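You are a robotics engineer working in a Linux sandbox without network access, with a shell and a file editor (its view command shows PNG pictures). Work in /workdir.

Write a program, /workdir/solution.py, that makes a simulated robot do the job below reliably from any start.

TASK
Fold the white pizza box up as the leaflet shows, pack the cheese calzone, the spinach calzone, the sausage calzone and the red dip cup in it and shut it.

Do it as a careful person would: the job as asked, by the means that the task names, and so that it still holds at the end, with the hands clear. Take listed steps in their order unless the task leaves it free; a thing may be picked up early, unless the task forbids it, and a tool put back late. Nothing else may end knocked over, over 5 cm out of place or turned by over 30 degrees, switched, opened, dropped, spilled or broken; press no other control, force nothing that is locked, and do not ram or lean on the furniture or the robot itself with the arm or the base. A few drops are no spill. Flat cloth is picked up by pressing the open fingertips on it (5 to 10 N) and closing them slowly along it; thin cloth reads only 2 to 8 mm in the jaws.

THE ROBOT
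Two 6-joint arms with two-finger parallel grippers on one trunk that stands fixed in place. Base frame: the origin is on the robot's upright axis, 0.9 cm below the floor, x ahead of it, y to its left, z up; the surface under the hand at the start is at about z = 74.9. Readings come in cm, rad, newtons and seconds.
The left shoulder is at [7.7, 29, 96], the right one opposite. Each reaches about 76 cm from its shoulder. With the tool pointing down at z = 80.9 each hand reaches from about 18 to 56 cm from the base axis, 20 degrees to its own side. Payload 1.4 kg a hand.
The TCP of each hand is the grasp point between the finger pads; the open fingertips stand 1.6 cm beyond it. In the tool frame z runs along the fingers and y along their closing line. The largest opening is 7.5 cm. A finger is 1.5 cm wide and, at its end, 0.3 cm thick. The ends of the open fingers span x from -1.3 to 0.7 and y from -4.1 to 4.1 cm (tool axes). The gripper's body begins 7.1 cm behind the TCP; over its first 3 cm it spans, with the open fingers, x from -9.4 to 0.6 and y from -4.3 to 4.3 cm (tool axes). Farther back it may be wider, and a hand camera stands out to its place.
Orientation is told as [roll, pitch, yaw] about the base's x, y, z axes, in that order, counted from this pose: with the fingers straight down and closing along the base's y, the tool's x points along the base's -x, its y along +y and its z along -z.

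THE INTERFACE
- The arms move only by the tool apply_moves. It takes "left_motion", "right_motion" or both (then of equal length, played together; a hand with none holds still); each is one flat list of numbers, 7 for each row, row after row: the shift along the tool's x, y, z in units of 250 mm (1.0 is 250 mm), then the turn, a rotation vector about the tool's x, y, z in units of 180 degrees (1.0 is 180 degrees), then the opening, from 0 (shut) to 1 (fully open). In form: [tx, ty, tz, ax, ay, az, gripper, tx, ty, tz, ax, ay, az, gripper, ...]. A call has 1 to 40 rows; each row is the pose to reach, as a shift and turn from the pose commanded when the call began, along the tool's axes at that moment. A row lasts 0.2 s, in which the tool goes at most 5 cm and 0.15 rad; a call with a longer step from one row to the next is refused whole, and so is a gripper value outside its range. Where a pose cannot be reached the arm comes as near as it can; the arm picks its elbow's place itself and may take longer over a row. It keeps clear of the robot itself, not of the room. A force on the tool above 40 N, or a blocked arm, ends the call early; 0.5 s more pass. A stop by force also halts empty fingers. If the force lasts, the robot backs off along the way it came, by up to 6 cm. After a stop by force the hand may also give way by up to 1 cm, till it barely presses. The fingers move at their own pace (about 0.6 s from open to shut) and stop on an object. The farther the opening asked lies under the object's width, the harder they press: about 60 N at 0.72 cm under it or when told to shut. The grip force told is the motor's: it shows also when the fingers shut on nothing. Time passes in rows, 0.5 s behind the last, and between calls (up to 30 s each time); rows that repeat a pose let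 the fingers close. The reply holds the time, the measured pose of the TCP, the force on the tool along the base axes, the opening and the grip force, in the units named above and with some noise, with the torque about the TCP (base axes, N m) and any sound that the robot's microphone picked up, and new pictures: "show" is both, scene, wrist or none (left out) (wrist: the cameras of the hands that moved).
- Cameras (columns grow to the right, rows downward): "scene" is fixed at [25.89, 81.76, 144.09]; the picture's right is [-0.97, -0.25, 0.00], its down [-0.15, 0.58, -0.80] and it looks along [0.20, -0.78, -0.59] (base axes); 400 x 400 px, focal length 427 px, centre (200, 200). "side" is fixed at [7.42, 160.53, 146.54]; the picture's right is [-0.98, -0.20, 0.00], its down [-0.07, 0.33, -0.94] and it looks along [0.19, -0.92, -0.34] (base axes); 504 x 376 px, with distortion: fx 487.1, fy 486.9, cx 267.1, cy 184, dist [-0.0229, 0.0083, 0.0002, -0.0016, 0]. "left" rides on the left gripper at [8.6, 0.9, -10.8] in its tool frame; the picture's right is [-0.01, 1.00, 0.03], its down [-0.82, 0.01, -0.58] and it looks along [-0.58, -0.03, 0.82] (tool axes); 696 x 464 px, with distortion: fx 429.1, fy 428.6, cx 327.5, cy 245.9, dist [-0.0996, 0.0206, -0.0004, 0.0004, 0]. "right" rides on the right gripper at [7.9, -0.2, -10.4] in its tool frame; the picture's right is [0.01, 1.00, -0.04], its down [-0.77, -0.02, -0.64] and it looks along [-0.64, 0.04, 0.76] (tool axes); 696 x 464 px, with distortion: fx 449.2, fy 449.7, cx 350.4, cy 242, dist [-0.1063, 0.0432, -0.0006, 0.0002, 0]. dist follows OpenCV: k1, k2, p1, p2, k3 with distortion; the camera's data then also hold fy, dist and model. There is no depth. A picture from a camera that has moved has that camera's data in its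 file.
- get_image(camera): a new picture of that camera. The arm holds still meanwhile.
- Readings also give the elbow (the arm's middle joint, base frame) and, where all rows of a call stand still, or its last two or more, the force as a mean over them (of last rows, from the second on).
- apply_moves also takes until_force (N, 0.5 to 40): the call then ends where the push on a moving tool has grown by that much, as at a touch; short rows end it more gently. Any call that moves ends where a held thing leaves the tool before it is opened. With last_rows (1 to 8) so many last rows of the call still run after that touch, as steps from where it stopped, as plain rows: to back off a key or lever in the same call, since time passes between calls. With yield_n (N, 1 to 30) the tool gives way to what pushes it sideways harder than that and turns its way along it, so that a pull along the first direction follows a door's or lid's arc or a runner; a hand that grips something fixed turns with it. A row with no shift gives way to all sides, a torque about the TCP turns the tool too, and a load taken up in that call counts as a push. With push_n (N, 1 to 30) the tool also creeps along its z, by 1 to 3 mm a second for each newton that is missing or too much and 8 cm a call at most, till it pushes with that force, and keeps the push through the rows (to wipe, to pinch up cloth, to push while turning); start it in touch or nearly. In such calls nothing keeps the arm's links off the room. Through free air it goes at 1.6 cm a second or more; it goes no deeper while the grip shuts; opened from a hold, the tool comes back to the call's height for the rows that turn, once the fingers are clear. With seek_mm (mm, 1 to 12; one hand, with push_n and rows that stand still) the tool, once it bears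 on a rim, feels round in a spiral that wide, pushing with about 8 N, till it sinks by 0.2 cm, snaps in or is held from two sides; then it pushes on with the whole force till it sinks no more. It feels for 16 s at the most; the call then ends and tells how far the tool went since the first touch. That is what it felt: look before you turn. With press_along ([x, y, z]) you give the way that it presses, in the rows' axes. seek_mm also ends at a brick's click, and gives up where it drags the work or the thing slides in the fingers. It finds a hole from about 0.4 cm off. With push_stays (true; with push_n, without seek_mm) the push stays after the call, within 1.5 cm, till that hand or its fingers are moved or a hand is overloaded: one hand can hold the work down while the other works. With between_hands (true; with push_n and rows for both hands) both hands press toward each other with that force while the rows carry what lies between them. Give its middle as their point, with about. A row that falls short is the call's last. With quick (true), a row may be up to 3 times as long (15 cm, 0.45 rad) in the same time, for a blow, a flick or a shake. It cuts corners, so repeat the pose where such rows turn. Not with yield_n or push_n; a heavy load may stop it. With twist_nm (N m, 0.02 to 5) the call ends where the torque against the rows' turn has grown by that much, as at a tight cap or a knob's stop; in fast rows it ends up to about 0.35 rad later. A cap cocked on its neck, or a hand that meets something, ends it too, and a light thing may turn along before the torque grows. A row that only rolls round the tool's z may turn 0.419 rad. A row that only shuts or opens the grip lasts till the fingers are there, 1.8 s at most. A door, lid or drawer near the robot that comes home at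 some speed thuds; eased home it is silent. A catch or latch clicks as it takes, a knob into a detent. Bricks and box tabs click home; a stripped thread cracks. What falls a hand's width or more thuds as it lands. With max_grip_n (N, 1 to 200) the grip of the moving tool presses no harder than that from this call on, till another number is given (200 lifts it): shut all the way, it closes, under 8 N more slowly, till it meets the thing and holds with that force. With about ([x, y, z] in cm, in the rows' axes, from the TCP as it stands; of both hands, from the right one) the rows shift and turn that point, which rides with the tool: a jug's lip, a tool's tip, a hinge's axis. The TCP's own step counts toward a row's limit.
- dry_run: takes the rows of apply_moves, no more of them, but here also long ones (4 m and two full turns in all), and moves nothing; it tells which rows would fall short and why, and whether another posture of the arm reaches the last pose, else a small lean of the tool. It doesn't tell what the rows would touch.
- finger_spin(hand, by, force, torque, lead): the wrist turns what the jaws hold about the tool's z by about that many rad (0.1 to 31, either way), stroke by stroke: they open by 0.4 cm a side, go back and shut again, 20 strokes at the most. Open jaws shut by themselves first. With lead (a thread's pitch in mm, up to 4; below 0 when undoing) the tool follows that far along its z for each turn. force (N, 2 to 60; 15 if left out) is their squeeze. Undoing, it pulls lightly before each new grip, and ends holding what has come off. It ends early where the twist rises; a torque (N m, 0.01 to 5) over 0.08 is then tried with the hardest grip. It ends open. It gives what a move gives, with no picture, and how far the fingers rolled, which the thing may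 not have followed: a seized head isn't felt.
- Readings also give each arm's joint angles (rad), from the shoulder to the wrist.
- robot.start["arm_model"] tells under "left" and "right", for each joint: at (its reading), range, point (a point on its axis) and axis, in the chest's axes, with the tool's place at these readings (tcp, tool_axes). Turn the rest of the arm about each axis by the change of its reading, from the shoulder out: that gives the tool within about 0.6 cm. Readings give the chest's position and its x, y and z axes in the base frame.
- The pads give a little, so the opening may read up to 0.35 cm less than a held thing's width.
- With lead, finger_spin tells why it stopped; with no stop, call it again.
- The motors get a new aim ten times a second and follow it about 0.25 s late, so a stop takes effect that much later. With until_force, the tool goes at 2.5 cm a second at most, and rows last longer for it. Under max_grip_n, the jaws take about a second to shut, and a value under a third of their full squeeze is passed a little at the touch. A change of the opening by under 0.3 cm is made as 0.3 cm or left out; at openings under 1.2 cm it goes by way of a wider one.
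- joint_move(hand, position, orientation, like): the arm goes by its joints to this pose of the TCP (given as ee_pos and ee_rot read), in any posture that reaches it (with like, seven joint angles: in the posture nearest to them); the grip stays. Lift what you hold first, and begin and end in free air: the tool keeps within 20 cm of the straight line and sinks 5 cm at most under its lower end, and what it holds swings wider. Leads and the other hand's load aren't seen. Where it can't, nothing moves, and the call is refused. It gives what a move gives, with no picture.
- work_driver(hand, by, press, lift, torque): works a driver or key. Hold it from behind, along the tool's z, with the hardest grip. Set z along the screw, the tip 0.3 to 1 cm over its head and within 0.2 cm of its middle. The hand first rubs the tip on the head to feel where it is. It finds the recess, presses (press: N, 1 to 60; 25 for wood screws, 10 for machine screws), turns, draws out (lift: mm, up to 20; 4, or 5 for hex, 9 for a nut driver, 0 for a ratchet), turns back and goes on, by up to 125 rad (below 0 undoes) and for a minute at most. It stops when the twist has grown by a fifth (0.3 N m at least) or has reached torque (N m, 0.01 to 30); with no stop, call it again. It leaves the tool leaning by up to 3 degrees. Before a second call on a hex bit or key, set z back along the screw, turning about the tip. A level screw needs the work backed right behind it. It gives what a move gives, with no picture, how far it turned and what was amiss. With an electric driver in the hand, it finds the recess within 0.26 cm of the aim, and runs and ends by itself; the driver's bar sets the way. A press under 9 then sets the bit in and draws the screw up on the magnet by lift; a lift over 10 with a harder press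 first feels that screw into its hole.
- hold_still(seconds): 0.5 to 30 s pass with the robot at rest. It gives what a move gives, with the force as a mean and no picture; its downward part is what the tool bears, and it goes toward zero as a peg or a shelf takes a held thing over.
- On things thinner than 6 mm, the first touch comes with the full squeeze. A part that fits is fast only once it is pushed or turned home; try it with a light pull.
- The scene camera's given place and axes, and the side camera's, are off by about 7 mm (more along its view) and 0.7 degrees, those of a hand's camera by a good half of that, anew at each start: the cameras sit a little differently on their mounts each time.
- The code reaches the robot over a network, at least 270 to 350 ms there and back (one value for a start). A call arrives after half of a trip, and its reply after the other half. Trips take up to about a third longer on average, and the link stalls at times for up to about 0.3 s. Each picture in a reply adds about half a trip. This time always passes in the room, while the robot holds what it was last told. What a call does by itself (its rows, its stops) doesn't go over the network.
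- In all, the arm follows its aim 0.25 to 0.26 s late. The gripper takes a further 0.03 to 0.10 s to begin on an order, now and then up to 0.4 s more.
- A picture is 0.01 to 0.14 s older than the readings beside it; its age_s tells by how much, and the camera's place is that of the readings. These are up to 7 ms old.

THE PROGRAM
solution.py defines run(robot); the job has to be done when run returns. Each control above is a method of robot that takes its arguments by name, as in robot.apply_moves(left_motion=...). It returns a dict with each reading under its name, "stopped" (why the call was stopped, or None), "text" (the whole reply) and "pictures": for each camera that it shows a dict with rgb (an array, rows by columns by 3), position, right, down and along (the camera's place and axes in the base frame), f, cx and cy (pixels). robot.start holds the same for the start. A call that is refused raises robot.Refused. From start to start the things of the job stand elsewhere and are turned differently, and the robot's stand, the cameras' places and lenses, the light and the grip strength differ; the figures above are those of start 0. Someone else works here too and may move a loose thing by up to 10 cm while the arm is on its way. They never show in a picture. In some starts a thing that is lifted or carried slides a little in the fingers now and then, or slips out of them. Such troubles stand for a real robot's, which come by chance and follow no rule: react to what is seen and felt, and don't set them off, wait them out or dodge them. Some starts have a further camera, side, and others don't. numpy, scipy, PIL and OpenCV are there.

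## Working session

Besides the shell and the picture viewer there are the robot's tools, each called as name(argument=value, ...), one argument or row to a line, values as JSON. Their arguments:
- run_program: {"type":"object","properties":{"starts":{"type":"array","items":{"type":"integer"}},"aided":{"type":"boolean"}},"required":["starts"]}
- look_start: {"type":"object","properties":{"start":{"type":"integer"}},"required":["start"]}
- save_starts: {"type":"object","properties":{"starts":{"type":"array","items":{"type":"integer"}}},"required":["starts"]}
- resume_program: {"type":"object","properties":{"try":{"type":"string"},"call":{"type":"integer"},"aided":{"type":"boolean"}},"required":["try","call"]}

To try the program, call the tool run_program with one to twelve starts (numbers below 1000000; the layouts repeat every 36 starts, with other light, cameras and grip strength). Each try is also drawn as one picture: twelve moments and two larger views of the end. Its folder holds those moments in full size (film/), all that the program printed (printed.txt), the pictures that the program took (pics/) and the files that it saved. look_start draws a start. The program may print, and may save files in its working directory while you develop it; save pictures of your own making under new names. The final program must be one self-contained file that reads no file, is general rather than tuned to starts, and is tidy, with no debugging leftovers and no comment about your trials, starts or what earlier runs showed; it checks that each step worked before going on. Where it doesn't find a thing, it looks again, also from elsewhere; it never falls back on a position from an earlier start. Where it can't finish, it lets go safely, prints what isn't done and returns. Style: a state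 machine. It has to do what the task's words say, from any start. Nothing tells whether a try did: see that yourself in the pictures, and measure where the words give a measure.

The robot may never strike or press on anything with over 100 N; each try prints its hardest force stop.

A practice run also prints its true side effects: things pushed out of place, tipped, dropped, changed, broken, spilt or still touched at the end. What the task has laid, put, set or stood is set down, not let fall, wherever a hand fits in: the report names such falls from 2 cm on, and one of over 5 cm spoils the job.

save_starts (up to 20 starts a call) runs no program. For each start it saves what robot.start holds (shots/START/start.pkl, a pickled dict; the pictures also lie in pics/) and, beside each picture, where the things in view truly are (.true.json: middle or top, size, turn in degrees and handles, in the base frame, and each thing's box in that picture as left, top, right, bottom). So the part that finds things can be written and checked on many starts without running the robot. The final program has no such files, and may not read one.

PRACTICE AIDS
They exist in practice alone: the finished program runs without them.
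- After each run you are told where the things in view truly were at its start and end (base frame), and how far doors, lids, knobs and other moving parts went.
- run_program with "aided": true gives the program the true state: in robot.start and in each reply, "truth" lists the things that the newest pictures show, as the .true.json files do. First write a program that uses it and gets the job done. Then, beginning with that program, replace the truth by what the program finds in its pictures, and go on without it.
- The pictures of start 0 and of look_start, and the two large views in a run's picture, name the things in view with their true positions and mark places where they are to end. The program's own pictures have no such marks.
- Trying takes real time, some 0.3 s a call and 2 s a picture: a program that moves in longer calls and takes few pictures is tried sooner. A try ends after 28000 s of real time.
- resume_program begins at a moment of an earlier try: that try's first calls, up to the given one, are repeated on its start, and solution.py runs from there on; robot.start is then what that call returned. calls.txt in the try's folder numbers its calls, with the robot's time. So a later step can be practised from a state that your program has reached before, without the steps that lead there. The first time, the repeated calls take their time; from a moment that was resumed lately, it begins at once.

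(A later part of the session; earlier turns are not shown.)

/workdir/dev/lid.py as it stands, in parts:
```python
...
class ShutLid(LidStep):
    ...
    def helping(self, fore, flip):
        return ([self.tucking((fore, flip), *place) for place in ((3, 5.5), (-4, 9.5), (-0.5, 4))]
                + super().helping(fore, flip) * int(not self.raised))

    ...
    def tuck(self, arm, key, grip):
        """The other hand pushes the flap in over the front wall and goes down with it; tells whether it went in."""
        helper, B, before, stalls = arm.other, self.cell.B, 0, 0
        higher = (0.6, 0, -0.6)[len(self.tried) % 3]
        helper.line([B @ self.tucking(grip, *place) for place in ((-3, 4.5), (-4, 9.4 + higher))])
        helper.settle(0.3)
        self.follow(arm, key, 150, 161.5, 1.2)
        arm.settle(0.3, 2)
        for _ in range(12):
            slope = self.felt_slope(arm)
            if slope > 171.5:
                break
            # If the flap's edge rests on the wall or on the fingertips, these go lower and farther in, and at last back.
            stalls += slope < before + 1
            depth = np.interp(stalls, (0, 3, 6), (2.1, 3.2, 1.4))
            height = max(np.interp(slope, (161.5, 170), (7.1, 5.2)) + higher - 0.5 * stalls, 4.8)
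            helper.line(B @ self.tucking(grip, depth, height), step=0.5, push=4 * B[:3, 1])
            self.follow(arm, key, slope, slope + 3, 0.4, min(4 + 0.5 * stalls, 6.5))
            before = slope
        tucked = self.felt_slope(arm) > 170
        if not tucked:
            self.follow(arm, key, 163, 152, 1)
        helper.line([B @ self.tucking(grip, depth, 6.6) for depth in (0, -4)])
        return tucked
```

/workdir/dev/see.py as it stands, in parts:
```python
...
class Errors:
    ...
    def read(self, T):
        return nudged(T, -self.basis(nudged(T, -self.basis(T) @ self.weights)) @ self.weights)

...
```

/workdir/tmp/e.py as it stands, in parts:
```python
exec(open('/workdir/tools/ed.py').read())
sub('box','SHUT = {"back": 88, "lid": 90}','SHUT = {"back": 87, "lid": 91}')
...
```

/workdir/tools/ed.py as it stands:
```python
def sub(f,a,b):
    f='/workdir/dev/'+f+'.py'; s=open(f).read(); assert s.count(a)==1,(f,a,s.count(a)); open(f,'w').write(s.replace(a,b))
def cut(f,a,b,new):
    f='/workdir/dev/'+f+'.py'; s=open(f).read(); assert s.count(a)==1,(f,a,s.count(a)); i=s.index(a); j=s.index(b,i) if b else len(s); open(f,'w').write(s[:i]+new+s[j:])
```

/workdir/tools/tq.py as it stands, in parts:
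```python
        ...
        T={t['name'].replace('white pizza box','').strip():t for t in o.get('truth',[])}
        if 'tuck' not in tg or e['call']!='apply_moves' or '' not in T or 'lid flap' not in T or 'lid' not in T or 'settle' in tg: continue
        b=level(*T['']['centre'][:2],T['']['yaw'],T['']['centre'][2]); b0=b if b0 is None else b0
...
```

resume_program(
  try="093_start429",
  call=612,
  aided=true,
)

```text
start 429: the program ran to its end; ended at 2214 s after 53 calls; force stops 1, the hardest at 40 N; side effects: none; picture: runs/097_start429/film.png
truly, at the start (base frame, cm): white pizza box middle [42.6, 5.1, 73.7], turned 162.0 degrees; cheese calzone middle [72.1, 27.6, 74.5], turned -65.0 degrees; white pizza box inside top [42.5, 5.0, 73.8], turned 162.0 degrees; spinach calzone middle [57.3, 49.6, 74.5], turned 163.0 degrees; sausage calzone middle [21.4, -38.3, 74.5], turned 55.0 degrees; red dip cup middle [39.3, -42.6, 74.8], turned 166.0 degrees; white pizza box lid middle [34.6, -19.7, 73.7], turned to 0.0 degrees (shut 90.0, open 0.0); white pizza box right lid wing middle [23.2, -16.5, 73.7], turned to 0.0 degrees (shut 90.0, open 0.0); white pizza box back wall middle [38.5, -7.5, 73.7], turned to -0.0 degrees (shut 90.0, open 0.0); white pizza box right back ear middle [26.3, -3.6, 73.7], turned to 0.0 degrees (shut 90.0, open 0.0); white pizza box left lid wing middle [45.7, -23.7, 73.7], turned to 0.0 degrees (shut 90.0, open 0.0); white pizza box lid flap middle [30.8, -31.5, 73.7], turned to 0.0 degrees (shut 90.0, open 0.0); white pizza box left back ear middle [50.7, -11.4, 73.7], turned to 0.0 degrees (shut 90.0, open 0.0); white pizza box right side middle [30.4, 9.1, 73.7], turned to 0.0 degrees (shut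 90.0, open 0.0); white pizza box left side middle [54.8, 1.2, 73.7], turned to 0.0 degrees (shut 90.0, open 0.0); white pizza box right front ear middle [34.4, 21.7, 73.7], turned to -0.0 degrees (shut 90.0, open 0.0)
truly, at the end (base frame, cm): white pizza box middle [37.4, 3.3, 73.7], turned 180.0 degrees; cheese calzone middle [42.8, 0.1, 74.8], turned -87.0 degrees; white pizza box inside top [37.4, 3.2, 73.8], turned 180.0 degrees; spinach calzone middle [32.0, 5.6, 74.8], turned 84.0 degrees; sausage calzone middle [34.7, -2.8, 74.8], turned -178.0 degrees; red dip cup middle [42.6, 8.8, 75.1], turned 44.0 degrees; filling hopper middle [16.6, -57.0, 76.8], turned 85.0 degrees; yellow finger guard middle [22.4, -68.4, 76.7], turned 66.0 degrees; yellow finger guard middle [26.1, -70.1, 76.7], turned 66.0 degrees; slotted block middle [24.3, -69.2, 74.4], turned 66.0 degrees; white pizza box wall top middle [37.5, 13.7, 79.0], turned to 80.9 degrees (shut 90.0, open 0.0); white pizza box right front ear middle [30.2, 13.7, 76.3], turned to 89.6 degrees (shut 90.0, open 0.0); white pizza box front wall middle [37.5, 14.0, 76.3], turned to 89.5 degrees (shut 90.0, open 0.0); white pizza box inner wall middle [37.5, 13.3, 76.5], turned to 98.2 degrees (shut 90.0, open 0.0); white pizza box lid flap middle [37.5, 12.9, 76.1], turned to 86.3 degrees (shut 90.0, open 0.0); catch pan middle [39.9, -73.0, 74.5], turned 62.0 degrees
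truly, parts that move: white pizza box lid turns from 90 (shut) to 0 (open) degrees: 0 at the start, -3.4 to 93.7 on the way, 93.7 at the end; white pizza box right lid wing turns from 90 (shut) to 0 (open) degrees: 0 at the start, 0 to 172 on the way, 89.8 at the end; white pizza box back wall turns from 90 (shut) to 0 (open) degrees: -0 at the start, -0.3 to 90.5 on the way, 88.1 at the end; white pizza box right back ear turns from 90 (shut) to 0 (open) degrees: 0 at the start, -17.6 to 169 on the way, 89.8 at the end; white pizza box left lid wing turns from 90 (shut) to 0 (open) degrees: 0 at the start, 0 to 169.1 on the way, 95.2 at the end; white pizza box lid flap turns from 90 (shut) to 0 (open) degrees: 0 at the start, 0 to 129.1 on the way, 86.3 at the end; white pizza box left back ear turns from 90 (shut) to 0 (open) degrees: 0 at the start, -14.8 to 163.6 on the way, 89.5 at the end; white pizza box right side turns from 90 (shut) to 0 (open) degrees: 0 at the start, 0 to 142.6 on the way, 89.6 at the end
[665] END CHECK faults 0 cpu 46
```

```bash
cd /workdir && export OMP_NUM_THREADS=1 && python3 tools/tq.py 30 094 095 096 097; python3 tools/fw.py 094 095 096 097; for r in 094 095 096 097; do ./ln $r 'Shut|FAULT|CHECK' 170; done
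```

```text
094_405 17 F1[-11.6,8.0]68 t(-7.8,7.5)[-7.8,7.6]114 F9[-7.9,7.3]114 t(-8.0,6.5)[-7.9,6.7]114 F6[-7.9,6.5]116 t(-8.0,6.1)[-7.9,6.2]115 F7[-8.0,6.1]119 t(-8.0,5.5)[-8.0,5.7]119 F8[-8.0,5.6]120 t(-7.9,5.1)[-7.9,5.3]120 F6[-7.8,5.3]120 t(-7.9,5.1)[-7.8,5.3]120 F7[-7.8,5.2]120 t(-7.6,4.8)[-7.6,5.1]123 F8[-7.5,4.4]125 t(-15.1,7.1)[-9.6,0.3]89
095_408 13 F0[-11.4,9.1]69 t(-8.8,8.2)[-9.4,6.2]95s1.3 F5[-9.8,5.5]90s0.3 t(-9.2,7.4)[-9.8,5.5]90 F9[-9.8,5.5]90 t(-9.2,6.9)[-9.8,5.5]90 F12[-9.8,5.5]90 t(-9.3,6.3)[-9.8,5.5]91 F14[-9.8,5.4]91 t(-8.9,5.7)[-9.0,2.2]98s0.5 F1[-9.0,2.1]98 t(-16.3,7.2)[-9.6,2.0]90
096_424 28 F2[-11.5,9.3]66 t(-10.1,8.2)[-10.1,6.7]86s1.9 F6[-10.4,5.7]82 t(-10.4,7.2)[-10.4,5.7]82 F10[-10.4,5.7]82 t(-10.5,6.4)[-10.4,5.6]82 F13[-10.4,5.6]82 t(-10.5,6.1)[-10.4,5.6]83 F18[-10.3,5.7]83 t(-10.6,5.8)[-10.2,5.7]84 F17[-10.2,5.7]84 t(-10.6,5.8)[-10.2,5.7]84 F17[-10.2,5.7]84 t(-10.7,6.0)[-10.2,5.7]84 F15[-10.2,5.7]84 t(-10.8,6.2)[-10.4,5.7]83 F13[-10.4,5.7]83 t(-10.8,6.2)[-10.4,5.7]82 F14[-10.4,5.7]82 t(-10.8,6.2)[-10.4,5.6]82 F15[-10.4,5.6]82 t(-10.8,6.2)[-10.4,5.6]82 F15[-10.4,5.7]82 t(-10.8,6.2)[-10.4,5.7]82 F15[-10.4,5.7]81 F1[-10.4,5.7]82 t(-16.8,6.9)[-10.8,10.2]66
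097_429 7 F1[-11.0,8.9]74 t(-8.6,7.9)[-8.0,7.0]112 F4[-8.1,5.9]112 t(-9.1,6.6)[-8.3,5.0]109s0.3 F4[-8.3,3.9]109 t(-15.4,7.0)[-9.7,3.0]91
094_405 W-10.9s0.9 felt184.3 lid91 f89 felt185.8 lid91 f89 |
095_408 W-10.5s0.5 felt181.9 lid91 f89 felt182.5 lid91 f89 |
096_424 W-11.1s0.5 W-11.3s0.7 felt182.5 lid93 f87 felt183.2 lid93 f88 |
097_429 W-11.2s0.4 felt183.2 lid92 f88 felt184.2 lid92 f88 |
== 094_start405
[608] 557 ShutLid lid r(30,-1,0,10) l(-10,1) v0.79 ^92 back=90(89) lid=92(92) flap=88(65) w+=90(93) w-=99(101) be+=90(85) be-=86(97) | 45.6 14.8 177 e0.2,0.2,1
[613] CHECK [45.6 14.8 75.2] 177 ([45.8, 15.0, 75.0], 178.0) inland 24.8 ca[40. 18.] ca[49. 20.] ca[50. 11.] cu[39. 10.] back=90(89) lid=92(90) flap=88(64) be+=90(-43)
[613] END CHECK faults 0 cpu 32
== 095_start408
[683] 635 ShutLid lid r(0,-1,0,10) l(-10,1) v0.91 ^94 back=88(87) lid=94(94) flap=86(70) w+=89(91) w-=89(88) be+=90(100) be-=90(97) | 39.0 4.9 177 e-0.1,0.4,0
[688] CHECK [39.   5.  74.8] 177 ([38.9, 5.3, 74.5], 177.0) inland 12.2 ca[43. 12.] ca[34. 10.] ca[45.  3.] cu[34.  2.] back=88(86) lid=94(95) flap=86(70) be+=90(102)
[688] END CHECK faults 0 cpu 29
== 096_start424
[661] 604 ShutLid lid r(10,-1,-4,11.5) l(-10,1) v0.81 ^81 back=52(51) lid=50(51) flap=66(65) w+=89(90) w-=99(96) be+=89(91) be-=90(87) | 39.7 2.6 183 e0.3,-0.5,-1
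[693] 661 ShutLid lid r(0,-1,0,10) l(-10,1) v0.89 ^93 back=88(88) lid=93(93) flap=87(69) w+=89(90) w-=99(96) be+=91(91) be-=91(99) | 39.8 0.4 182 e0.3,-0.4,-0
[698] CHECK [39.8  0.4 75.2] 182 ([40.1, 0.0, 74.8], -178.0) inland 15.6 ca[34.  6.] ca[43.  9.] ca[46.  1.] cu[35. -3.] back=88(88) lid=93(94) flap=87(70) be+=91(-36)
[698] END CHECK faults 0 cpu 50
== 097_start429
[660] 621 ShutLid lid r(10,-1,0,10) l(-10,1) v0.80 ^94 back=88(86) lid=94(95) flap=86(77) w+=90(90) w-=95(91) be+=90(-63) be-=90(96) | 37.2 3.7 179 e0.2,-0.4,1
[665] CHECK [37.3  3.7 73.8] 179 ([37.4, 3.3, 73.7], 180.0) inland 15.7 ca[35. -2.] ca[42. -1.] ca[32.  7.] cu[43.  9.] back=88(86) lid=94(95) flap=86(77) be+=90(-38)
[665] END CHECK faults 0 cpu 46
```

```bash
cd /workdir && export OMP_NUM_THREADS=1 && sed -e "s/ or 'settle' in tg: continue/: continue/" -e "s/f\"t({tip/f\"{'S' if 'settle' in tg else 't'}({tip/" -e "s/out\[1:/out[0:/" tools/tq.py > tools/tq2.py && python3 tools/tq2.py 9 094 095 096 097 093 092 | python3 -c "
import sys
for l in sys.stdin:
    w=l.split(); i=[k for k,x in enumerate(w) if x[0]=='F'][0]; j=[k for k,x in enumerate(w) if x[0]=='t' and k>i][0]
    print(w[0],w[i-1].split('[')[0],*w[i:j+1])"
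```

```text
092_361 t(-15.1,7.9) F0[-10.8,8.5]78 S(-0.3,9.5)[-10.8,8.1]78 t(-8.7,7.5)[-8.4,7.5]111
092_376 t(-14.6,7.8) F1[-11.6,7.0]69 S(0.0,9.1)[-11.6,7.7]69 S(-0.0,9.1)[-11.6,7.7]69 t(-8.7,7.7)[-8.7,6.4]104
092_381 S(-14.5,7.8) F0[-11.5,8.2]69 t(-8.6,7.6)[-8.9,7.6]105
092_387 t(-14.4,7.5) F-0[-11.1,8.3]74 t(-8.7,7.4)[-8.8,7.9]106
092_389 t(-15.3,7.8) F-0[-11.3,5.9]75 S(-2.4,10.0)[-11.2,6.7]75 t(-9.0,8.0)[-8.2,6.0]110
092_391 t(-14.8,8.0) F0[-11.2,5.7]76 S(-1.8,9.4)[-11.1,6.3]76 S(-1.7,9.7)[-11.1,6.8]76 t(-8.7,8.0)[-8.6,6.0]106s0.3
092_392 t(-14.8,7.6) F2[-11.1,7.8]76 S(-0.5,9.5)[-11.0,7.7]76 S(-0.1,8.7)[-11.1,6.4]76 t(-8.9,7.3)[-8.4,5.5]108
092_394 t(-14.6,7.5) F1[-11.1,8.5]74 S(-0.4,9.6)[-11.1,8.2]74 S(-0.3,9.3)[-11.1,7.9]74 t(-9.2,8.0)[-9.1,6.2]98s0.6
092_395 S(-14.7,7.2) F1[-11.4,6.6]72 S(-0.1,8.5)[-11.3,7.3]72 S(-0.1,8.6)[-11.4,7.6]72 t(-8.5,6.8)[-8.4,7.2]112
093_398 S(-14.7,7.5) F1[-11.6,7.0]68 S(1.2,8.2)[-11.6,7.0]68 S(1.4,8.6)[-11.5,8.0]68 t(-8.2,7.7)[-8.2,8.0]112
093_399 S(-14.2,7.8) F1[-11.1,6.4]76 S(0.4,9.5)[-11.1,6.9]76 t(-7.9,7.9)[-8.3,6.0]109
093_400 t(-14.2,7.5) F0[-11.4,5.3]72 S(0.2,8.2)[-11.4,5.6]72 S(0.3,8.8)[-11.4,6.7]72 t(-8.5,7.6)[-8.5,5.8]107
093_401 t(-14.7,7.4) F0[-11.1,8.0]76 S(-0.5,9.5)[-11.1,8.0]76 S(-0.0,8.8)[-11.2,7.0]76 t(-9.2,7.6)[-9.3,5.5]97s0.8
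093_403 t(-14.6,8.1) F1[-11.6,6.9]68 S(0.1,9.5)[-11.6,7.8]68 t(-8.3,8.4)[-8.1,6.6]112
093_405 t(-14.5,7.7) F0[-11.7,6.7]68 S(-0.2,8.8)[-11.7,6.7]68 S(-0.3,8.9)[-11.7,6.8]68 t(-9.6,7.6)[-9.9,5.7]88s1.3
093_406 S(-15.1,8.1) F0[-11.6,9.4]65 S(-0.7,9.8)[-11.8,8.8]65 S(-0.7,9.6)[-11.7,8.4]65 t(-8.8,7.2)[-8.8,7.6]107
093_407 t(-15.1,7.8) F1[-10.9,7.9]78 t(-8.8,8.2)[-8.1,7.2]112
093_408 t(-14.1,7.9) F0[-11.6,7.9]69 t(-9.1,8.5)[-9.7,6.2]90s1.2
093_415 t(-14.7,7.9) F1[-11.5,9.0]68 S(1.0,9.2)[-11.5,8.9]68 S(1.0,9.1)[-11.5,8.8]68 t(-9.0,7.2)[-9.1,7.7]102
093_424 t(-15.0,7.9) F0[-11.6,8.8]66 S(-0.7,9.5)[-11.6,8.3]66 t(-9.7,7.4)[-9.4,7.5]98
093_429 S(-15.0,7.5) F0[-11.1,8.2]74 S(-0.5,9.6)[-11.1,8.0]74 S(-0.4,9.2)[-11.2,7.3]74 t(-9.8,8.2)[-9.9,5.8]88s1.4
094_405 S(-14.8,9.7) F1[-11.6,8.0]68 S(1.3,9.4)[-11.5,9.0]68 t(-7.8,7.5)[-7.8,7.6]114
095_408 t(-14.1,9.8) F0[-11.4,9.1]69 S(1.4,9.3)[-11.4,8.8]69 S(1.7,9.0)[-11.5,8.3]69 t(-8.8,8.2)[-9.4,6.2]95s1.3
096_424 t(-14.8,10.0) F2[-11.5,9.3]66 S(-0.4,9.8)[-11.6,9.0]66 S(-0.3,9.7)[-11.5,8.8]66 t(-10.1,8.2)[-10.1,6.7]86s1.9
097_429 t(-14.9,9.7) F1[-11.0,8.9]74 S(0.7,9.2)[-11.1,8.8]74 S(0.9,9.0)[-11.1,8.6]74 t(-8.6,7.9)[-8.0,7.0]112
```

```bash
cd /workdir && python3 - <<'E'
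exec(open('/workdir/tools/ed.py').read())
sub('lid','((3, 5.5), (-4, 9.5), (-0.5, 4))','((3, 5.5), (-4, 7), (-0.5, 4))')
sub('lid','(-4, 9.4 + higher)','(-4, 7 + higher)')
sub('lid','np.interp(slope, (161.5, 170), (7.1, 5.2))','np.interp(slope, (161.5, 169), (6.4, 5))')
sub('lid','''        """The other hand pushes the flap in over the front wall and goes down with it; tells whether it went in."""
''','''        """The other hand pushes the flap in over the front wall and goes down with it; tells whether it went in.

        The flap is pushed at its very edge, as a push nearer to its crease would slide the box.
        """
''')
E
./mk x8 && export OMP_NUM_THREADS=1 && (timeout 560 python3 tools/mock.py 1 4 8 10 31 & timeout 560 python3 tools/mock.py 2 5 9 11 32; wait); rm -rf old/dev_098; cp -r dev old/dev_098
```

```text
2 [603] END CHECK faults 0 cpu 16 moves 4 carries 7
1 [584] END CHECK faults 0 cpu 21 moves 3 carries 5
4 [567] END CHECK faults 0 cpu 15 moves 4 carries 4
5 [626] END CHECK faults 0 cpu 36 moves 7 carries 6
8 [597] END CHECK faults 0 cpu 30 moves 4 carries 5
9 [625] END CHECK faults 0 cpu 23 moves 8 carries 6
10 [623] END CHECK faults 0 cpu 25 moves 4 carries 7
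11 [616] END CHECK faults 0 cpu 30 moves 4 carries 7
31 [626] END CHECK faults 0 cpu 27 moves 7 carries 5
32 [661] END CHECK faults 0 cpu 25 moves 4 carries 7
```

run_program(
  starts=[432,433,434,435,436,437,438,439,440,441,442,424],
  aided=true,
)

```text
start 432: the program ran to its end; ended at 2129 s after 696 calls; force stops 0; side effects: none; picture: runs/098_start432/film.png
truly, at the start (base frame, cm): white pizza box middle [38.6, 2.3, 75.1], turned 165.0 degrees; cheese calzone middle [63.3, 34.3, 75.9], turned 14.0 degrees; white pizza box inside top [38.5, 2.2, 75.2], turned 165.0 degrees; spinach calzone middle [59.9, -45.5, 75.9], turned 137.0 degrees; sausage calzone middle [36.9, 34.8, 75.9], turned -119.0 degrees; red dip cup middle [25.4, -41.6, 76.2], turned 39.0 degrees; white pizza box right front ear middle [29.7, 18.5, 75.1], turned to -0.0 degrees (shut 90.0, open 0.0); white pizza box right side middle [26.2, 5.7, 75.1], turned to 0.0 degrees (shut 90.0, open 0.0); white pizza box front wall middle [42.0, 15.2, 75.1], turned to -0.0 degrees (shut 90.0, open 0.0); white pizza box wall top middle [42.8, 18.1, 75.1], turned to -0.0 degrees (shut 90.0, open 0.0); white pizza box inner wall middle [43.6, 20.9, 75.1], turned to 0.0 degrees (shut 90.0, open 0.0); white pizza box back wall middle [35.1, -10.5, 75.1], turned to -0.0 degrees (shut 90.0, open 0.0); white pizza box lid middle [31.8, -22.9, 75.1], turned to 0.0 degrees (shut 90.0, open 0.0); white pizza box right back ear middle [22.8, -7.1, 75.1], turned to 0.0 degrees (shut 90.0, open 0.0); white pizza box right lid wing middle [20.3, -20.2, 75.1], turned to 0.0 degrees (shut 90.0, open 0.0); white pizza box left front ear middle [54.4, 11.8, 75.1], turned to -0.0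 degrees (shut 90.0, open 0.0)
truly, at the end (base frame, cm): white pizza box middle [44.4, 13.4, 75.1], turned 176.0 degrees; cheese calzone middle [39.3, 16.6, 76.2], turned -93.0 degrees; white pizza box inside top [44.3, 13.2, 75.2], turned 176.0 degrees; spinach calzone middle [40.6, 7.9, 76.2], turned -3.0 degrees; sausage calzone middle [47.2, 18.5, 76.2], turned 177.0 degrees; red dip cup middle [49.3, 6.9, 76.5], turned -86.0 degrees; white pizza box right front ear middle [37.8, 24.2, 77.7], turned to 89.6 degrees (shut 90.0, open 0.0); white pizza box wall top middle [45.0, 23.7, 80.4], turned to 81.8 degrees (shut 90.0, open 0.0); white pizza box front wall middle [45.0, 24.0, 77.7], turned to 89.5 degrees (shut 90.0, open 0.0); white pizza box inner wall middle [45.0, 23.3, 77.9], turned to 97.4 degrees (shut 90.0, open 0.0); white pizza box lid flap middle [45.0, 22.9, 77.9], turned to 86.7 degrees (shut 90.0, open 0.0); white pizza box right side middle [34.2, 14.0, 77.7], turned to 89.6 degrees (shut 90.0, open 0.0); white pizza box right lid wing middle [34.6, 13.6, 78.1], turned to 89.8 degrees (shut 90.0, open 0.0); white pizza box left front ear middle [52.2, 23.2, 77.7], turned to 89.6 degrees (shut 90.0, open 0.0); white pizza box lid middle [44.3, 12.7, 80.2], turned to 93.1 degrees (shut 90.0, open 0.0); filling hopper middle [49.7, -78.3, 78.2], turned 58.0 degrees
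truly, parts that move: white pizza box right front ear turns from 90 (shut) to 0 (open) degrees: -0 at the start, -25.5 to 146.6 on the way, 89.6 at the end; white pizza box right side turns from 90 (shut) to 0 (open) degrees: 0 at the start, 0 to 145.6 on the way, 89.6 at the end; white pizza box front wall turns from 90 (shut) to 0 (open) degrees: -0 at the start, -9.4 to 91.3 on the way, 89.5 at the end; white pizza box wall top turns from 90 (shut) to 0 (open) degrees: -0 at the start, -0 to 82.2 on the way, 81.8 at the end; white pizza box inner wall turns from 90 (shut) to 0 (open) degrees: 0 at the start, -0.1 to 124.6 on the way, 97.4 at the end; white pizza box back wall turns from 90 (shut) to 0 (open) degrees: -0 at the start, -0.1 to 90.5 on the way, 87.6 at the end; white pizza box lid turns from 90 (shut) to 0 (open) degrees: 0 at the start, -3.8 to 94.1 on the way, 93.1 at the end; white pizza box right back ear turns from 90 (shut) to 0 (open) degrees: 0 at the start, -25.5 to 170.6 on the way, 89.5 at the end
[696] END CHECK faults 0 cpu 198

start 433: the program ran to its end; ended at 1818 s after 607 calls; force stops 0; side effects: none; picture: runs/098_start433/film.png
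truly, at the start (base frame, cm): white pizza box middle [44.6, 11.2, 73.4], turned 159.0 degrees; cheese calzone middle [59.7, -37.8, 74.3], turned -35.0 degrees; white pizza box inside top [44.6, 11.1, 73.6], turned 159.0 degrees; spinach calzone middle [69.2, 30.2, 74.3], turned 45.0 degrees; sausage calzone middle [31.9, 38.5, 74.3], turned 71.0 degrees; red dip cup middle [30.1, -39.9, 74.6], turned -95.0 degrees; white pizza box right lid wing middle [24.2, -9.4, 73.4], turned to 0.0 degrees (shut 90.0, open 0.0); white pizza box right side middle [32.6, 15.8, 73.4], turned to 0.0 degrees (shut 90.0, open 0.0); white pizza box right back ear middle [28.0, 3.4, 73.4], turned to 0.0 degrees (shut 90.0, open 0.0); white pizza box lid middle [35.4, -13.2, 73.4], turned to 0.0 degrees (shut 90.0, open 0.0); white pizza box right front ear middle [37.3, 28.2, 73.4], turned to -0.0 degrees (shut 90.0, open 0.0); white pizza box back wall middle [39.9, -1.2, 73.4], turned to -0.0 degrees (shut 90.0, open 0.0); white pizza box lid flap middle [31.1, -24.8, 73.4], turned to 0.0 degrees (shut 90.0, open 0.0); white pizza box front wall middle [49.3, 23.7, 73.4], turned to -0.0 degrees (shut 90.0, open 0.0); white pizza box left lid wing middle [46.3, -17.7, 73.4], turned to 0.0 degrees (shut 90.0, open 0.0); white pizza box wall top middle [50.4, 26.5, 73.4], turned to -0.0 degrees (shut 90.0, open 0.0)
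truly, at the end (base frame, cm): white pizza box middle [44.2, 12.4, 73.4], turned 174.0 degrees; cheese calzone middle [49.1, 8.0, 74.6], turned 85.0 degrees; white pizza box inside top [44.1, 12.2, 73.6], turned 174.0 degrees; spinach calzone middle [47.5, 17.3, 74.6], turned -7.0 degrees; sausage calzone middle [39.0, 16.1, 74.6], turned -95.0 degrees; red dip cup middle [37.7, 6.4, 74.9], turned 49.0 degrees; white pizza box right front ear middle [38.0, 23.4, 76.1], turned to 89.6 degrees (shut 90.0, open 0.0); white pizza box wall top middle [45.2, 22.7, 78.8], turned to 81.0 degrees (shut 90.0, open 0.0); white pizza box front wall middle [45.3, 23.0, 76.1], turned to 89.5 degrees (shut 90.0, open 0.0); white pizza box inner wall middle [45.2, 22.3, 76.2], turned to 98.1 degrees (shut 90.0, open 0.0); white pizza box lid flap middle [45.2, 22.0, 75.9], turned to 88.0 degrees (shut 90.0, open 0.0); white pizza box right side middle [34.0, 13.5, 76.1], turned to 89.5 degrees (shut 90.0, open 0.0); white pizza box right lid wing middle [34.5, 13.2, 76.3], turned to 89.9 degrees (shut 90.0, open 0.0); white pizza box left front ear middle [52.4, 21.9, 76.1], turned to 89.6 degrees (shut 90.0, open 0.0); white pizza box lid middle [44.1, 11.9, 78.4], turned to 92.2 degrees (shut 90.0, open 0.0); filling hopper middle [50.7, -71.6, 76.5], turned 84.0 degrees
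truly, parts that move: white pizza box right lid wing turns from 90 (shut) to 0 (open) degrees: 0 at the start, 0 to 172 on the way, 89.9 at the end; white pizza box right side turns from 90 (shut) to 0 (open) degrees: 0 at the start, 0 to 144.3 on the way, 89.5 at the end; white pizza box right back ear turns from 90 (shut) to 0 (open) degrees: 0 at the start, -22.1 to 169.3 on the way, 89.6 at the end; white pizza box lid turns from 90 (shut) to 0 (open) degrees: 0 at the start, -3.5 to 92.2 on the way, 92.2 at the end; white pizza box right front ear turns from 90 (shut) to 0 (open) degrees: -0 at the start, -22.1 to 156 on the way, 89.6 at the end; white pizza box back wall turns from 90 (shut) to 0 (open) degrees: -0 at the start, -0.1 to 89.7 on the way, 89.7 at the end; white pizza box lid flap turns from 90 (shut) to 0 (open) degrees: 0 at the start, 0 to 123.1 on the way, 88 at the end; white pizza box front wall turns from 90 (shut) to 0 (open) degrees: -0 at the start, -12.6 to 90.9 on the way, 89.5 at the end
[607] END CHECK faults 0 cpu 140

start 434: the program ran to its end; ended at 2143 s after 702 calls; force stops 0; side effects: none; picture: runs/098_start434/film.png
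truly, at the start (base frame, cm): white pizza box middle [49.5, 4.4, 74.9], turned 162.0 degrees; cheese calzone middle [40.6, 34.6, 75.8], turned -76.0 degrees; white pizza box inside top [49.4, 4.3, 75.0], turned 162.0 degrees; spinach calzone middle [61.3, 38.4, 75.8], turned -29.0 degrees; sausage calzone middle [67.7, -34.7, 75.8], turned 156.0 degrees; red dip cup middle [70.8, -42.8, 76.0], turned -67.0 degrees; white pizza box right side middle [37.3, 8.4, 74.9], turned to 0.0 degrees (shut 90.0, open 0.0); white pizza box right front ear middle [41.4, 21.0, 74.9], turned to 0.0 degrees (shut 90.0, open 0.0); white pizza box right back ear middle [33.2, -4.3, 74.9], turned to 0.0 degrees (shut 90.0, open 0.0); white pizza box lid flap middle [37.7, -32.2, 74.9], turned to 0.0 degrees (shut 90.0, open 0.0); white pizza box front wall middle [53.6, 17.1, 74.9], turned to -0.0 degrees (shut 90.0, open 0.0); white pizza box back wall middle [45.4, -8.3, 74.9], turned to -0.0 degrees (shut 90.0, open 0.0); white pizza box wall top middle [54.5, 20.0, 74.9], turned to -0.0 degrees (shut 90.0, open 0.0); white pizza box inner wall middle [55.4, 22.8, 74.9], turned to -0.0 degrees (shut 90.0, open 0.0); white pizza box right lid wing middle [30.1, -17.2, 74.9], turned to 0.0 degrees (shut 90.0, open 0.0); white pizza box lid middle [41.5, -20.4, 74.9], turned to 0.0 degrees (shut 90.0, open 0.0)
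truly, at the end (base frame, cm): white pizza box middle [43.1, 15.1, 74.9], turned 178.0 degrees; cheese calzone middle [39.4, 9.0, 76.1], turned -2.0 degrees; white pizza box inside top [43.1, 14.9, 75.0], turned 178.0 degrees; spinach calzone middle [37.9, 18.3, 76.1], turned -92.0 degrees; sausage calzone middle [45.7, 20.2, 76.1], turned 179.0 degrees; red dip cup middle [48.9, 7.8, 76.3], turned -103.0 degrees; white pizza box right front ear middle [36.1, 25.6, 77.6], turned to 89.6 degrees (shut 90.0, open 0.0); white pizza box wall top middle [43.3, 25.4, 80.2], turned to 81.8 degrees (shut 90.0, open 0.0); white pizza box front wall middle [43.3, 25.7, 77.5], turned to 89.5 degrees (shut 90.0, open 0.0); white pizza box inner wall middle [43.3, 25.0, 77.7], turned to 97.4 degrees (shut 90.0, open 0.0); white pizza box lid flap middle [43.3, 24.6, 77.3], turned to 86.2 degrees (shut 90.0, open 0.0); white pizza box right side middle [32.9, 15.3, 77.5], turned to 89.6 degrees (shut 90.0, open 0.0); white pizza box right lid wing middle [33.3, 15.0, 77.7], turned to 89.2 degrees (shut 90.0, open 0.0); white pizza box left front ear middle [50.6, 25.2, 77.6], turned to 89.6 degrees (shut 90.0, open 0.0); white pizza box lid middle [43.0, 14.4, 79.8], turned to 93.7 degrees (shut 90.0, open 0.0); white pizza box left lid wing middle [52.4, 14.4, 77.7], turned to 98.8 degrees (shut 90.0, open 0.0)
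truly, parts that move: white pizza box right side turns from 90 (shut) to 0 (open) degrees: 0 at the start, 0 to 144.3 on the way, 89.6 at the end; white pizza box right front ear turns from 90 (shut) to 0 (open) degrees: 0 at the start, -22 to 155.2 on the way, 89.6 at the end; white pizza box right back ear turns from 90 (shut) to 0 (open) degrees: 0 at the start, -21.9 to 169.6 on the way, 89.5 at the end; white pizza box lid flap turns from 90 (shut) to 0 (open) degrees: 0 at the start, 0 to 127.5 on the way, 86.2 at the end; white pizza box front wall turns from 90 (shut) to 0 (open) degrees: -0 at the start, -0.1 to 91.3 on the way, 89.5 at the end; white pizza box back wall turns from 90 (shut) to 0 (open) degrees: -0 at the start, -5.6 to 90.5 on the way, 88.2 at the end; white pizza box wall top turns from 90 (shut) to 0 (open) degrees: -0 at the start, -0.6 to 82.1 on the way, 81.8 at the end; white pizza box inner wall turns from 90 (shut) to 0 (open) degrees: -0 at the start, -0 to 123.4 on the way, 97.4 at the end
[702] END CHECK faults 1 cpu 199

start 435: the program ran to its end; ended at 2011 s after 644 calls; force stops 0; side effects: none; picture: runs/098_start435/film.png
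truly, at the start (base frame, cm): white pizza box middle [42.3, 1.0, 75.1], turned 167.0 degrees; cheese calzone middle [54.0, -54.3, 76.0], turned 153.0 degrees; white pizza box inside top [42.3, 0.8, 75.3], turned 167.0 degrees; spinach calzone middle [75.6, 29.1, 76.0], turned -4.0 degrees; sausage calzone middle [49.2, 38.9, 76.0], turned -42.0 degrees; red dip cup middle [24.9, -39.3, 76.3], turned 67.0 degrees; white pizza box lid middle [36.6, -24.5, 75.1], turned to 0.0 degrees (shut 90.0, open 0.0); white pizza box right lid wing middle [25.0, -22.3, 75.1], turned to 0.0 degrees (shut 90.0, open 0.0); white pizza box back wall middle [39.4, -12.0, 75.1], turned to -0.0 degrees (shut 90.0, open 0.0); white pizza box right back ear middle [26.9, -9.1, 75.1], turned to 0.0 degrees (shut 90.0, open 0.0); white pizza box left lid wing middle [48.0, -27.4, 75.1], turned to 0.0 degrees (shut 90.0, open 0.0); white pizza box lid flap middle [33.9, -36.5, 75.1], turned to 0.0 degrees (shut 90.0, open 0.0); white pizza box left back ear middle [51.9, -14.7, 75.1], turned to 0.0 degrees (shut 90.0, open 0.0); white pizza box right side middle [29.8, 3.8, 75.1], turned to 0.0 degrees (shut 90.0, open 0.0); white pizza box left side middle [54.8, -1.8, 75.1], turned to 0.0 degrees (shut 90.0, open 0.0); white pizza box right front ear middle [32.7, 16.7, 75.1], turned to -0.0 degrees (shut 90.0, open 0.0)
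truly, at the end (base frame, cm): white pizza box middle [40.4, 12.4, 75.1], turned -179.0 degrees; cheese calzone middle [35.0, 14.8, 76.3], turned -88.0 degrees; white pizza box inside top [40.4, 12.2, 75.3], turned -179.0 degrees; spinach calzone middle [45.7, 9.4, 76.3], turned -88.0 degrees; sausage calzone middle [36.8, 6.3, 76.3], turned 2.0 degrees; red dip cup middle [45.5, 17.3, 76.6], turned -110.0 degrees; white pizza box right front ear middle [33.0, 22.6, 77.8], turned to 89.6 degrees (shut 90.0, open 0.0); white pizza box wall top middle [40.2, 22.7, 80.5], turned to 82.0 degrees (shut 90.0, open 0.0); white pizza box front wall middle [40.2, 23.1, 77.8], turned to 89.5 degrees (shut 90.0, open 0.0); white pizza box inner wall middle [40.2, 22.3, 77.9], turned to 97.1 degrees (shut 90.0, open 0.0); white pizza box lid flap middle [40.2, 22.0, 77.6], turned to 88.5 degrees (shut 90.0, open 0.0); white pizza box left front ear middle [47.4, 22.9, 77.8], turned to 89.6 degrees (shut 90.0, open 0.0); white pizza box right side middle [30.3, 12.2, 77.8], turned to 89.4 degrees (shut 90.0, open 0.0); white pizza box right lid wing middle [30.7, 12.0, 78.0], turned to 89.8 degrees (shut 90.0, open 0.0); white pizza box lid middle [40.4, 11.9, 80.1], turned to 91.7 degrees (shut 90.0, open 0.0); filling hopper middle [44.2, -77.1, 78.2], turned 64.0 degrees
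truly, parts that move: white pizza box lid turns from 90 (shut) to 0 (open) degrees: 0 at the start, -3.5 to 91.8 on the way, 91.7 at the end; white pizza box right lid wing turns from 90 (shut) to 0 (open) degrees: 0 at the start, 0 to 172 on the way, 89.8 at the end; white pizza box back wall turns from 90 (shut) to 0 (open) degrees: -0 at the start, -0.1 to 90.5 on the way, 90.1 at the end; white pizza box right back ear turns from 90 (shut) to 0 (open) degrees: 0 at the start, -20.7 to 158.9 on the way, 89.7 at the end; white pizza box left lid wing turns from 90 (shut) to 0 (open) degrees: 0 at the start, 0 to 172 on the way, 99.2 at the end; white pizza box lid flap turns from 90 (shut) to 0 (open) degrees: 0 at the start, 0 to 136.5 on the way, 88.5 at the end; white pizza box left back ear turns from 90 (shut) to 0 (open) degrees: 0 at the start, -13.3 to 168.7 on the way, 89.7 at the end; white pizza box right side turns from 90 (shut) to 0 (open) degrees: 0 at the start, 0 to 143.8 on the way, 89.4 at the end
[644] END CHECK faults 0 cpu 171

start 436: the program ran to its end; ended at 2158 s after 685 calls; force stops 0; side effects: none; picture: runs/098_start436/film.png
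truly, at the start (base frame, cm): white pizza box middle [47.8, 12.9, 74.3], turned -167.0 degrees; cheese calzone middle [53.7, 49.6, 75.2], turned -90.0 degrees; white pizza box inside top [47.8, 12.7, 74.5], turned -167.0 degrees; spinach calzone middle [75.0, -23.3, 75.2], turned -135.0 degrees; sausage calzone middle [39.8, 50.2, 75.2], turned 90.0 degrees; red dip cup middle [49.9, -36.9, 75.5], turned 29.0 degrees; white pizza box right front ear middle [32.3, 22.9, 74.3], turned to -0.0 degrees (shut 90.0, open 0.0); white pizza box right side middle [35.3, 10.0, 74.3], turned to 0.0 degrees (shut 90.0, open 0.0); white pizza box front wall middle [44.7, 25.9, 74.3], turned to -0.0 degrees (shut 90.0, open 0.0); white pizza box wall top middle [44.0, 28.8, 74.3], turned to -0.0 degrees (shut 90.0, open 0.0); white pizza box inner wall middle [43.3, 31.6, 74.3], turned to 0.0 degrees (shut 90.0, open 0.0); white pizza box right back ear middle [38.4, -2.9, 74.3], turned to 0.0 degrees (shut 90.0, open 0.0); white pizza box back wall middle [50.9, -0.1, 74.3], turned to -0.0 degrees (shut 90.0, open 0.0); white pizza box right lid wing middle [42.4, -15.6, 74.3], turned to 0.0 degrees (shut 90.0, open 0.0); white pizza box left front ear middle [57.2, 28.8, 74.3], turned to -0.0 degrees (shut 90.0, open 0.0); white pizza box left side middle [60.2, 15.9, 74.3], turned to 0.0 degrees (shut 90.0, open 0.0)
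truly, at the end (base frame, cm): white pizza box middle [38.6, 7.4, 74.3], turned 178.0 degrees; cheese calzone middle [33.3, 9.5, 75.5], turned -93.0 degrees; white pizza box inside top [38.6, 7.3, 74.5], turned 178.0 degrees; spinach calzone middle [44.0, 3.9, 75.5], turned -92.0 degrees; sausage calzone middle [35.1, 1.6, 75.5], turned -2.0 degrees; red dip cup middle [43.3, 11.9, 75.8], turned -36.0 degrees; white pizza box right front ear middle [31.7, 18.0, 77.0], turned to 89.6 degrees (shut 90.0, open 0.0); white pizza box wall top middle [39.0, 17.8, 79.7], turned to 81.0 degrees (shut 90.0, open 0.0); white pizza box front wall middle [39.0, 18.1, 77.0], turned to 89.5 degrees (shut 90.0, open 0.0); white pizza box inner wall middle [38.9, 17.4, 77.1], turned to 98.1 degrees (shut 90.0, open 0.0); white pizza box lid flap middle [38.9, 17.0, 76.8], turned to 88.4 degrees (shut 90.0, open 0.0); white pizza box left front ear middle [46.2, 17.5, 77.0], turned to 89.6 degrees (shut 90.0, open 0.0); white pizza box right side middle [28.4, 7.8, 77.0], turned to 89.4 degrees (shut 90.0, open 0.0); white pizza box right lid wing middle [28.9, 7.6, 77.2], turned to 89.1 degrees (shut 90.0, open 0.0); white pizza box lid middle [38.6, 6.9, 79.3], turned to 91.9 degrees (shut 90.0, open 0.0)
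truly, parts that move: white pizza box right front ear turns from 90 (shut) to 0 (open) degrees: -0 at the start, -26.7 to 156.3 on the way, 89.6 at the end; white pizza box right side turns from 90 (shut) to 0 (open) degrees: 0 at the start, 0 to 146 on the way, 89.4 at the end; white pizza box front wall turns from 90 (shut) to 0 (open) degrees: -0 at the start, -17 to 90.6 on the way, 89.5 at the end; white pizza box wall top turns from 90 (shut) to 0 (open) degrees: -0 at the start, -0.3 to 81.8 on the way, 81 at the end; white pizza box inner wall turns from 90 (shut) to 0 (open) degrees: 0 at the start, 0 to 125.6 on the way, 98.1 at the end; white pizza box right back ear turns from 90 (shut) to 0 (open) degrees: 0 at the start, -26.7 to 168.1 on the way, 89.6 at the end; white pizza box back wall turns from 90 (shut) to 0 (open) degrees: -0 at the start, -0.5 to 90.5 on the way, 90 at the end; white pizza box right lid wing turns from 90 (shut) to 0 (open) degrees: 0 at the start, 0 to 167 on the way, 89.1 at the end
[685] END CHECK faults 0 cpu 204

start 437: the program ran to its end; ended at 1981 s after 649 calls; force stops 0; side effects: calzone cheese was dropped, not set down; cheese calzone was let fall 6 cm into its place; picture: runs/098_start437/film.png
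truly, at the start (base frame, cm): white pizza box middle [33.0, 17.0, 75.0], turned -177.0 degrees; cheese calzone middle [51.8, 42.2, 75.9], turned -169.0 degrees; white pizza box inside top [33.0, 16.8, 75.2], turned -177.0 degrees; spinach calzone middle [38.9, -45.2, 75.9], turned 125.0 degrees; sausage calzone middle [24.7, 43.5, 75.9], turned 169.0 degrees; red dip cup middle [41.9, -27.5, 76.2], turned -160.0 degrees; white pizza box right lid wing middle [22.6, -10.1, 75.0], turned to 0.0 degrees (shut 90.0, open 0.0); white pizza box lid middle [34.3, -9.1, 75.0], turned to 0.0 degrees (shut 90.0, open 0.0); white pizza box right back ear middle [20.9, 3.1, 75.0], turned to 0.0 degrees (shut 90.0, open 0.0); white pizza box back wall middle [33.7, 3.6, 75.0], turned to -0.0 degrees (shut 90.0, open 0.0); white pizza box lid flap middle [35.0, -21.5, 75.0], turned to 0.0 degrees (shut 90.0, open 0.0); white pizza box right side middle [20.2, 16.3, 75.0], turned to 0.0 degrees (shut 90.0, open 0.0); white pizza box left lid wing middle [46.2, -8.9, 75.0], turned to 0.0 degrees (shut 90.0, open 0.0); white pizza box front wall middle [32.3, 30.3, 75.0], turned to -0.0 degrees (shut 90.0, open 0.0); white pizza box right front ear middle [19.5, 29.5, 75.0], turned to -0.0 degrees (shut 90.0, open 0.0); white pizza box wall top middle [32.1, 33.3, 75.0], turned to -0.0 degrees (shut 90.0, open 0.0)
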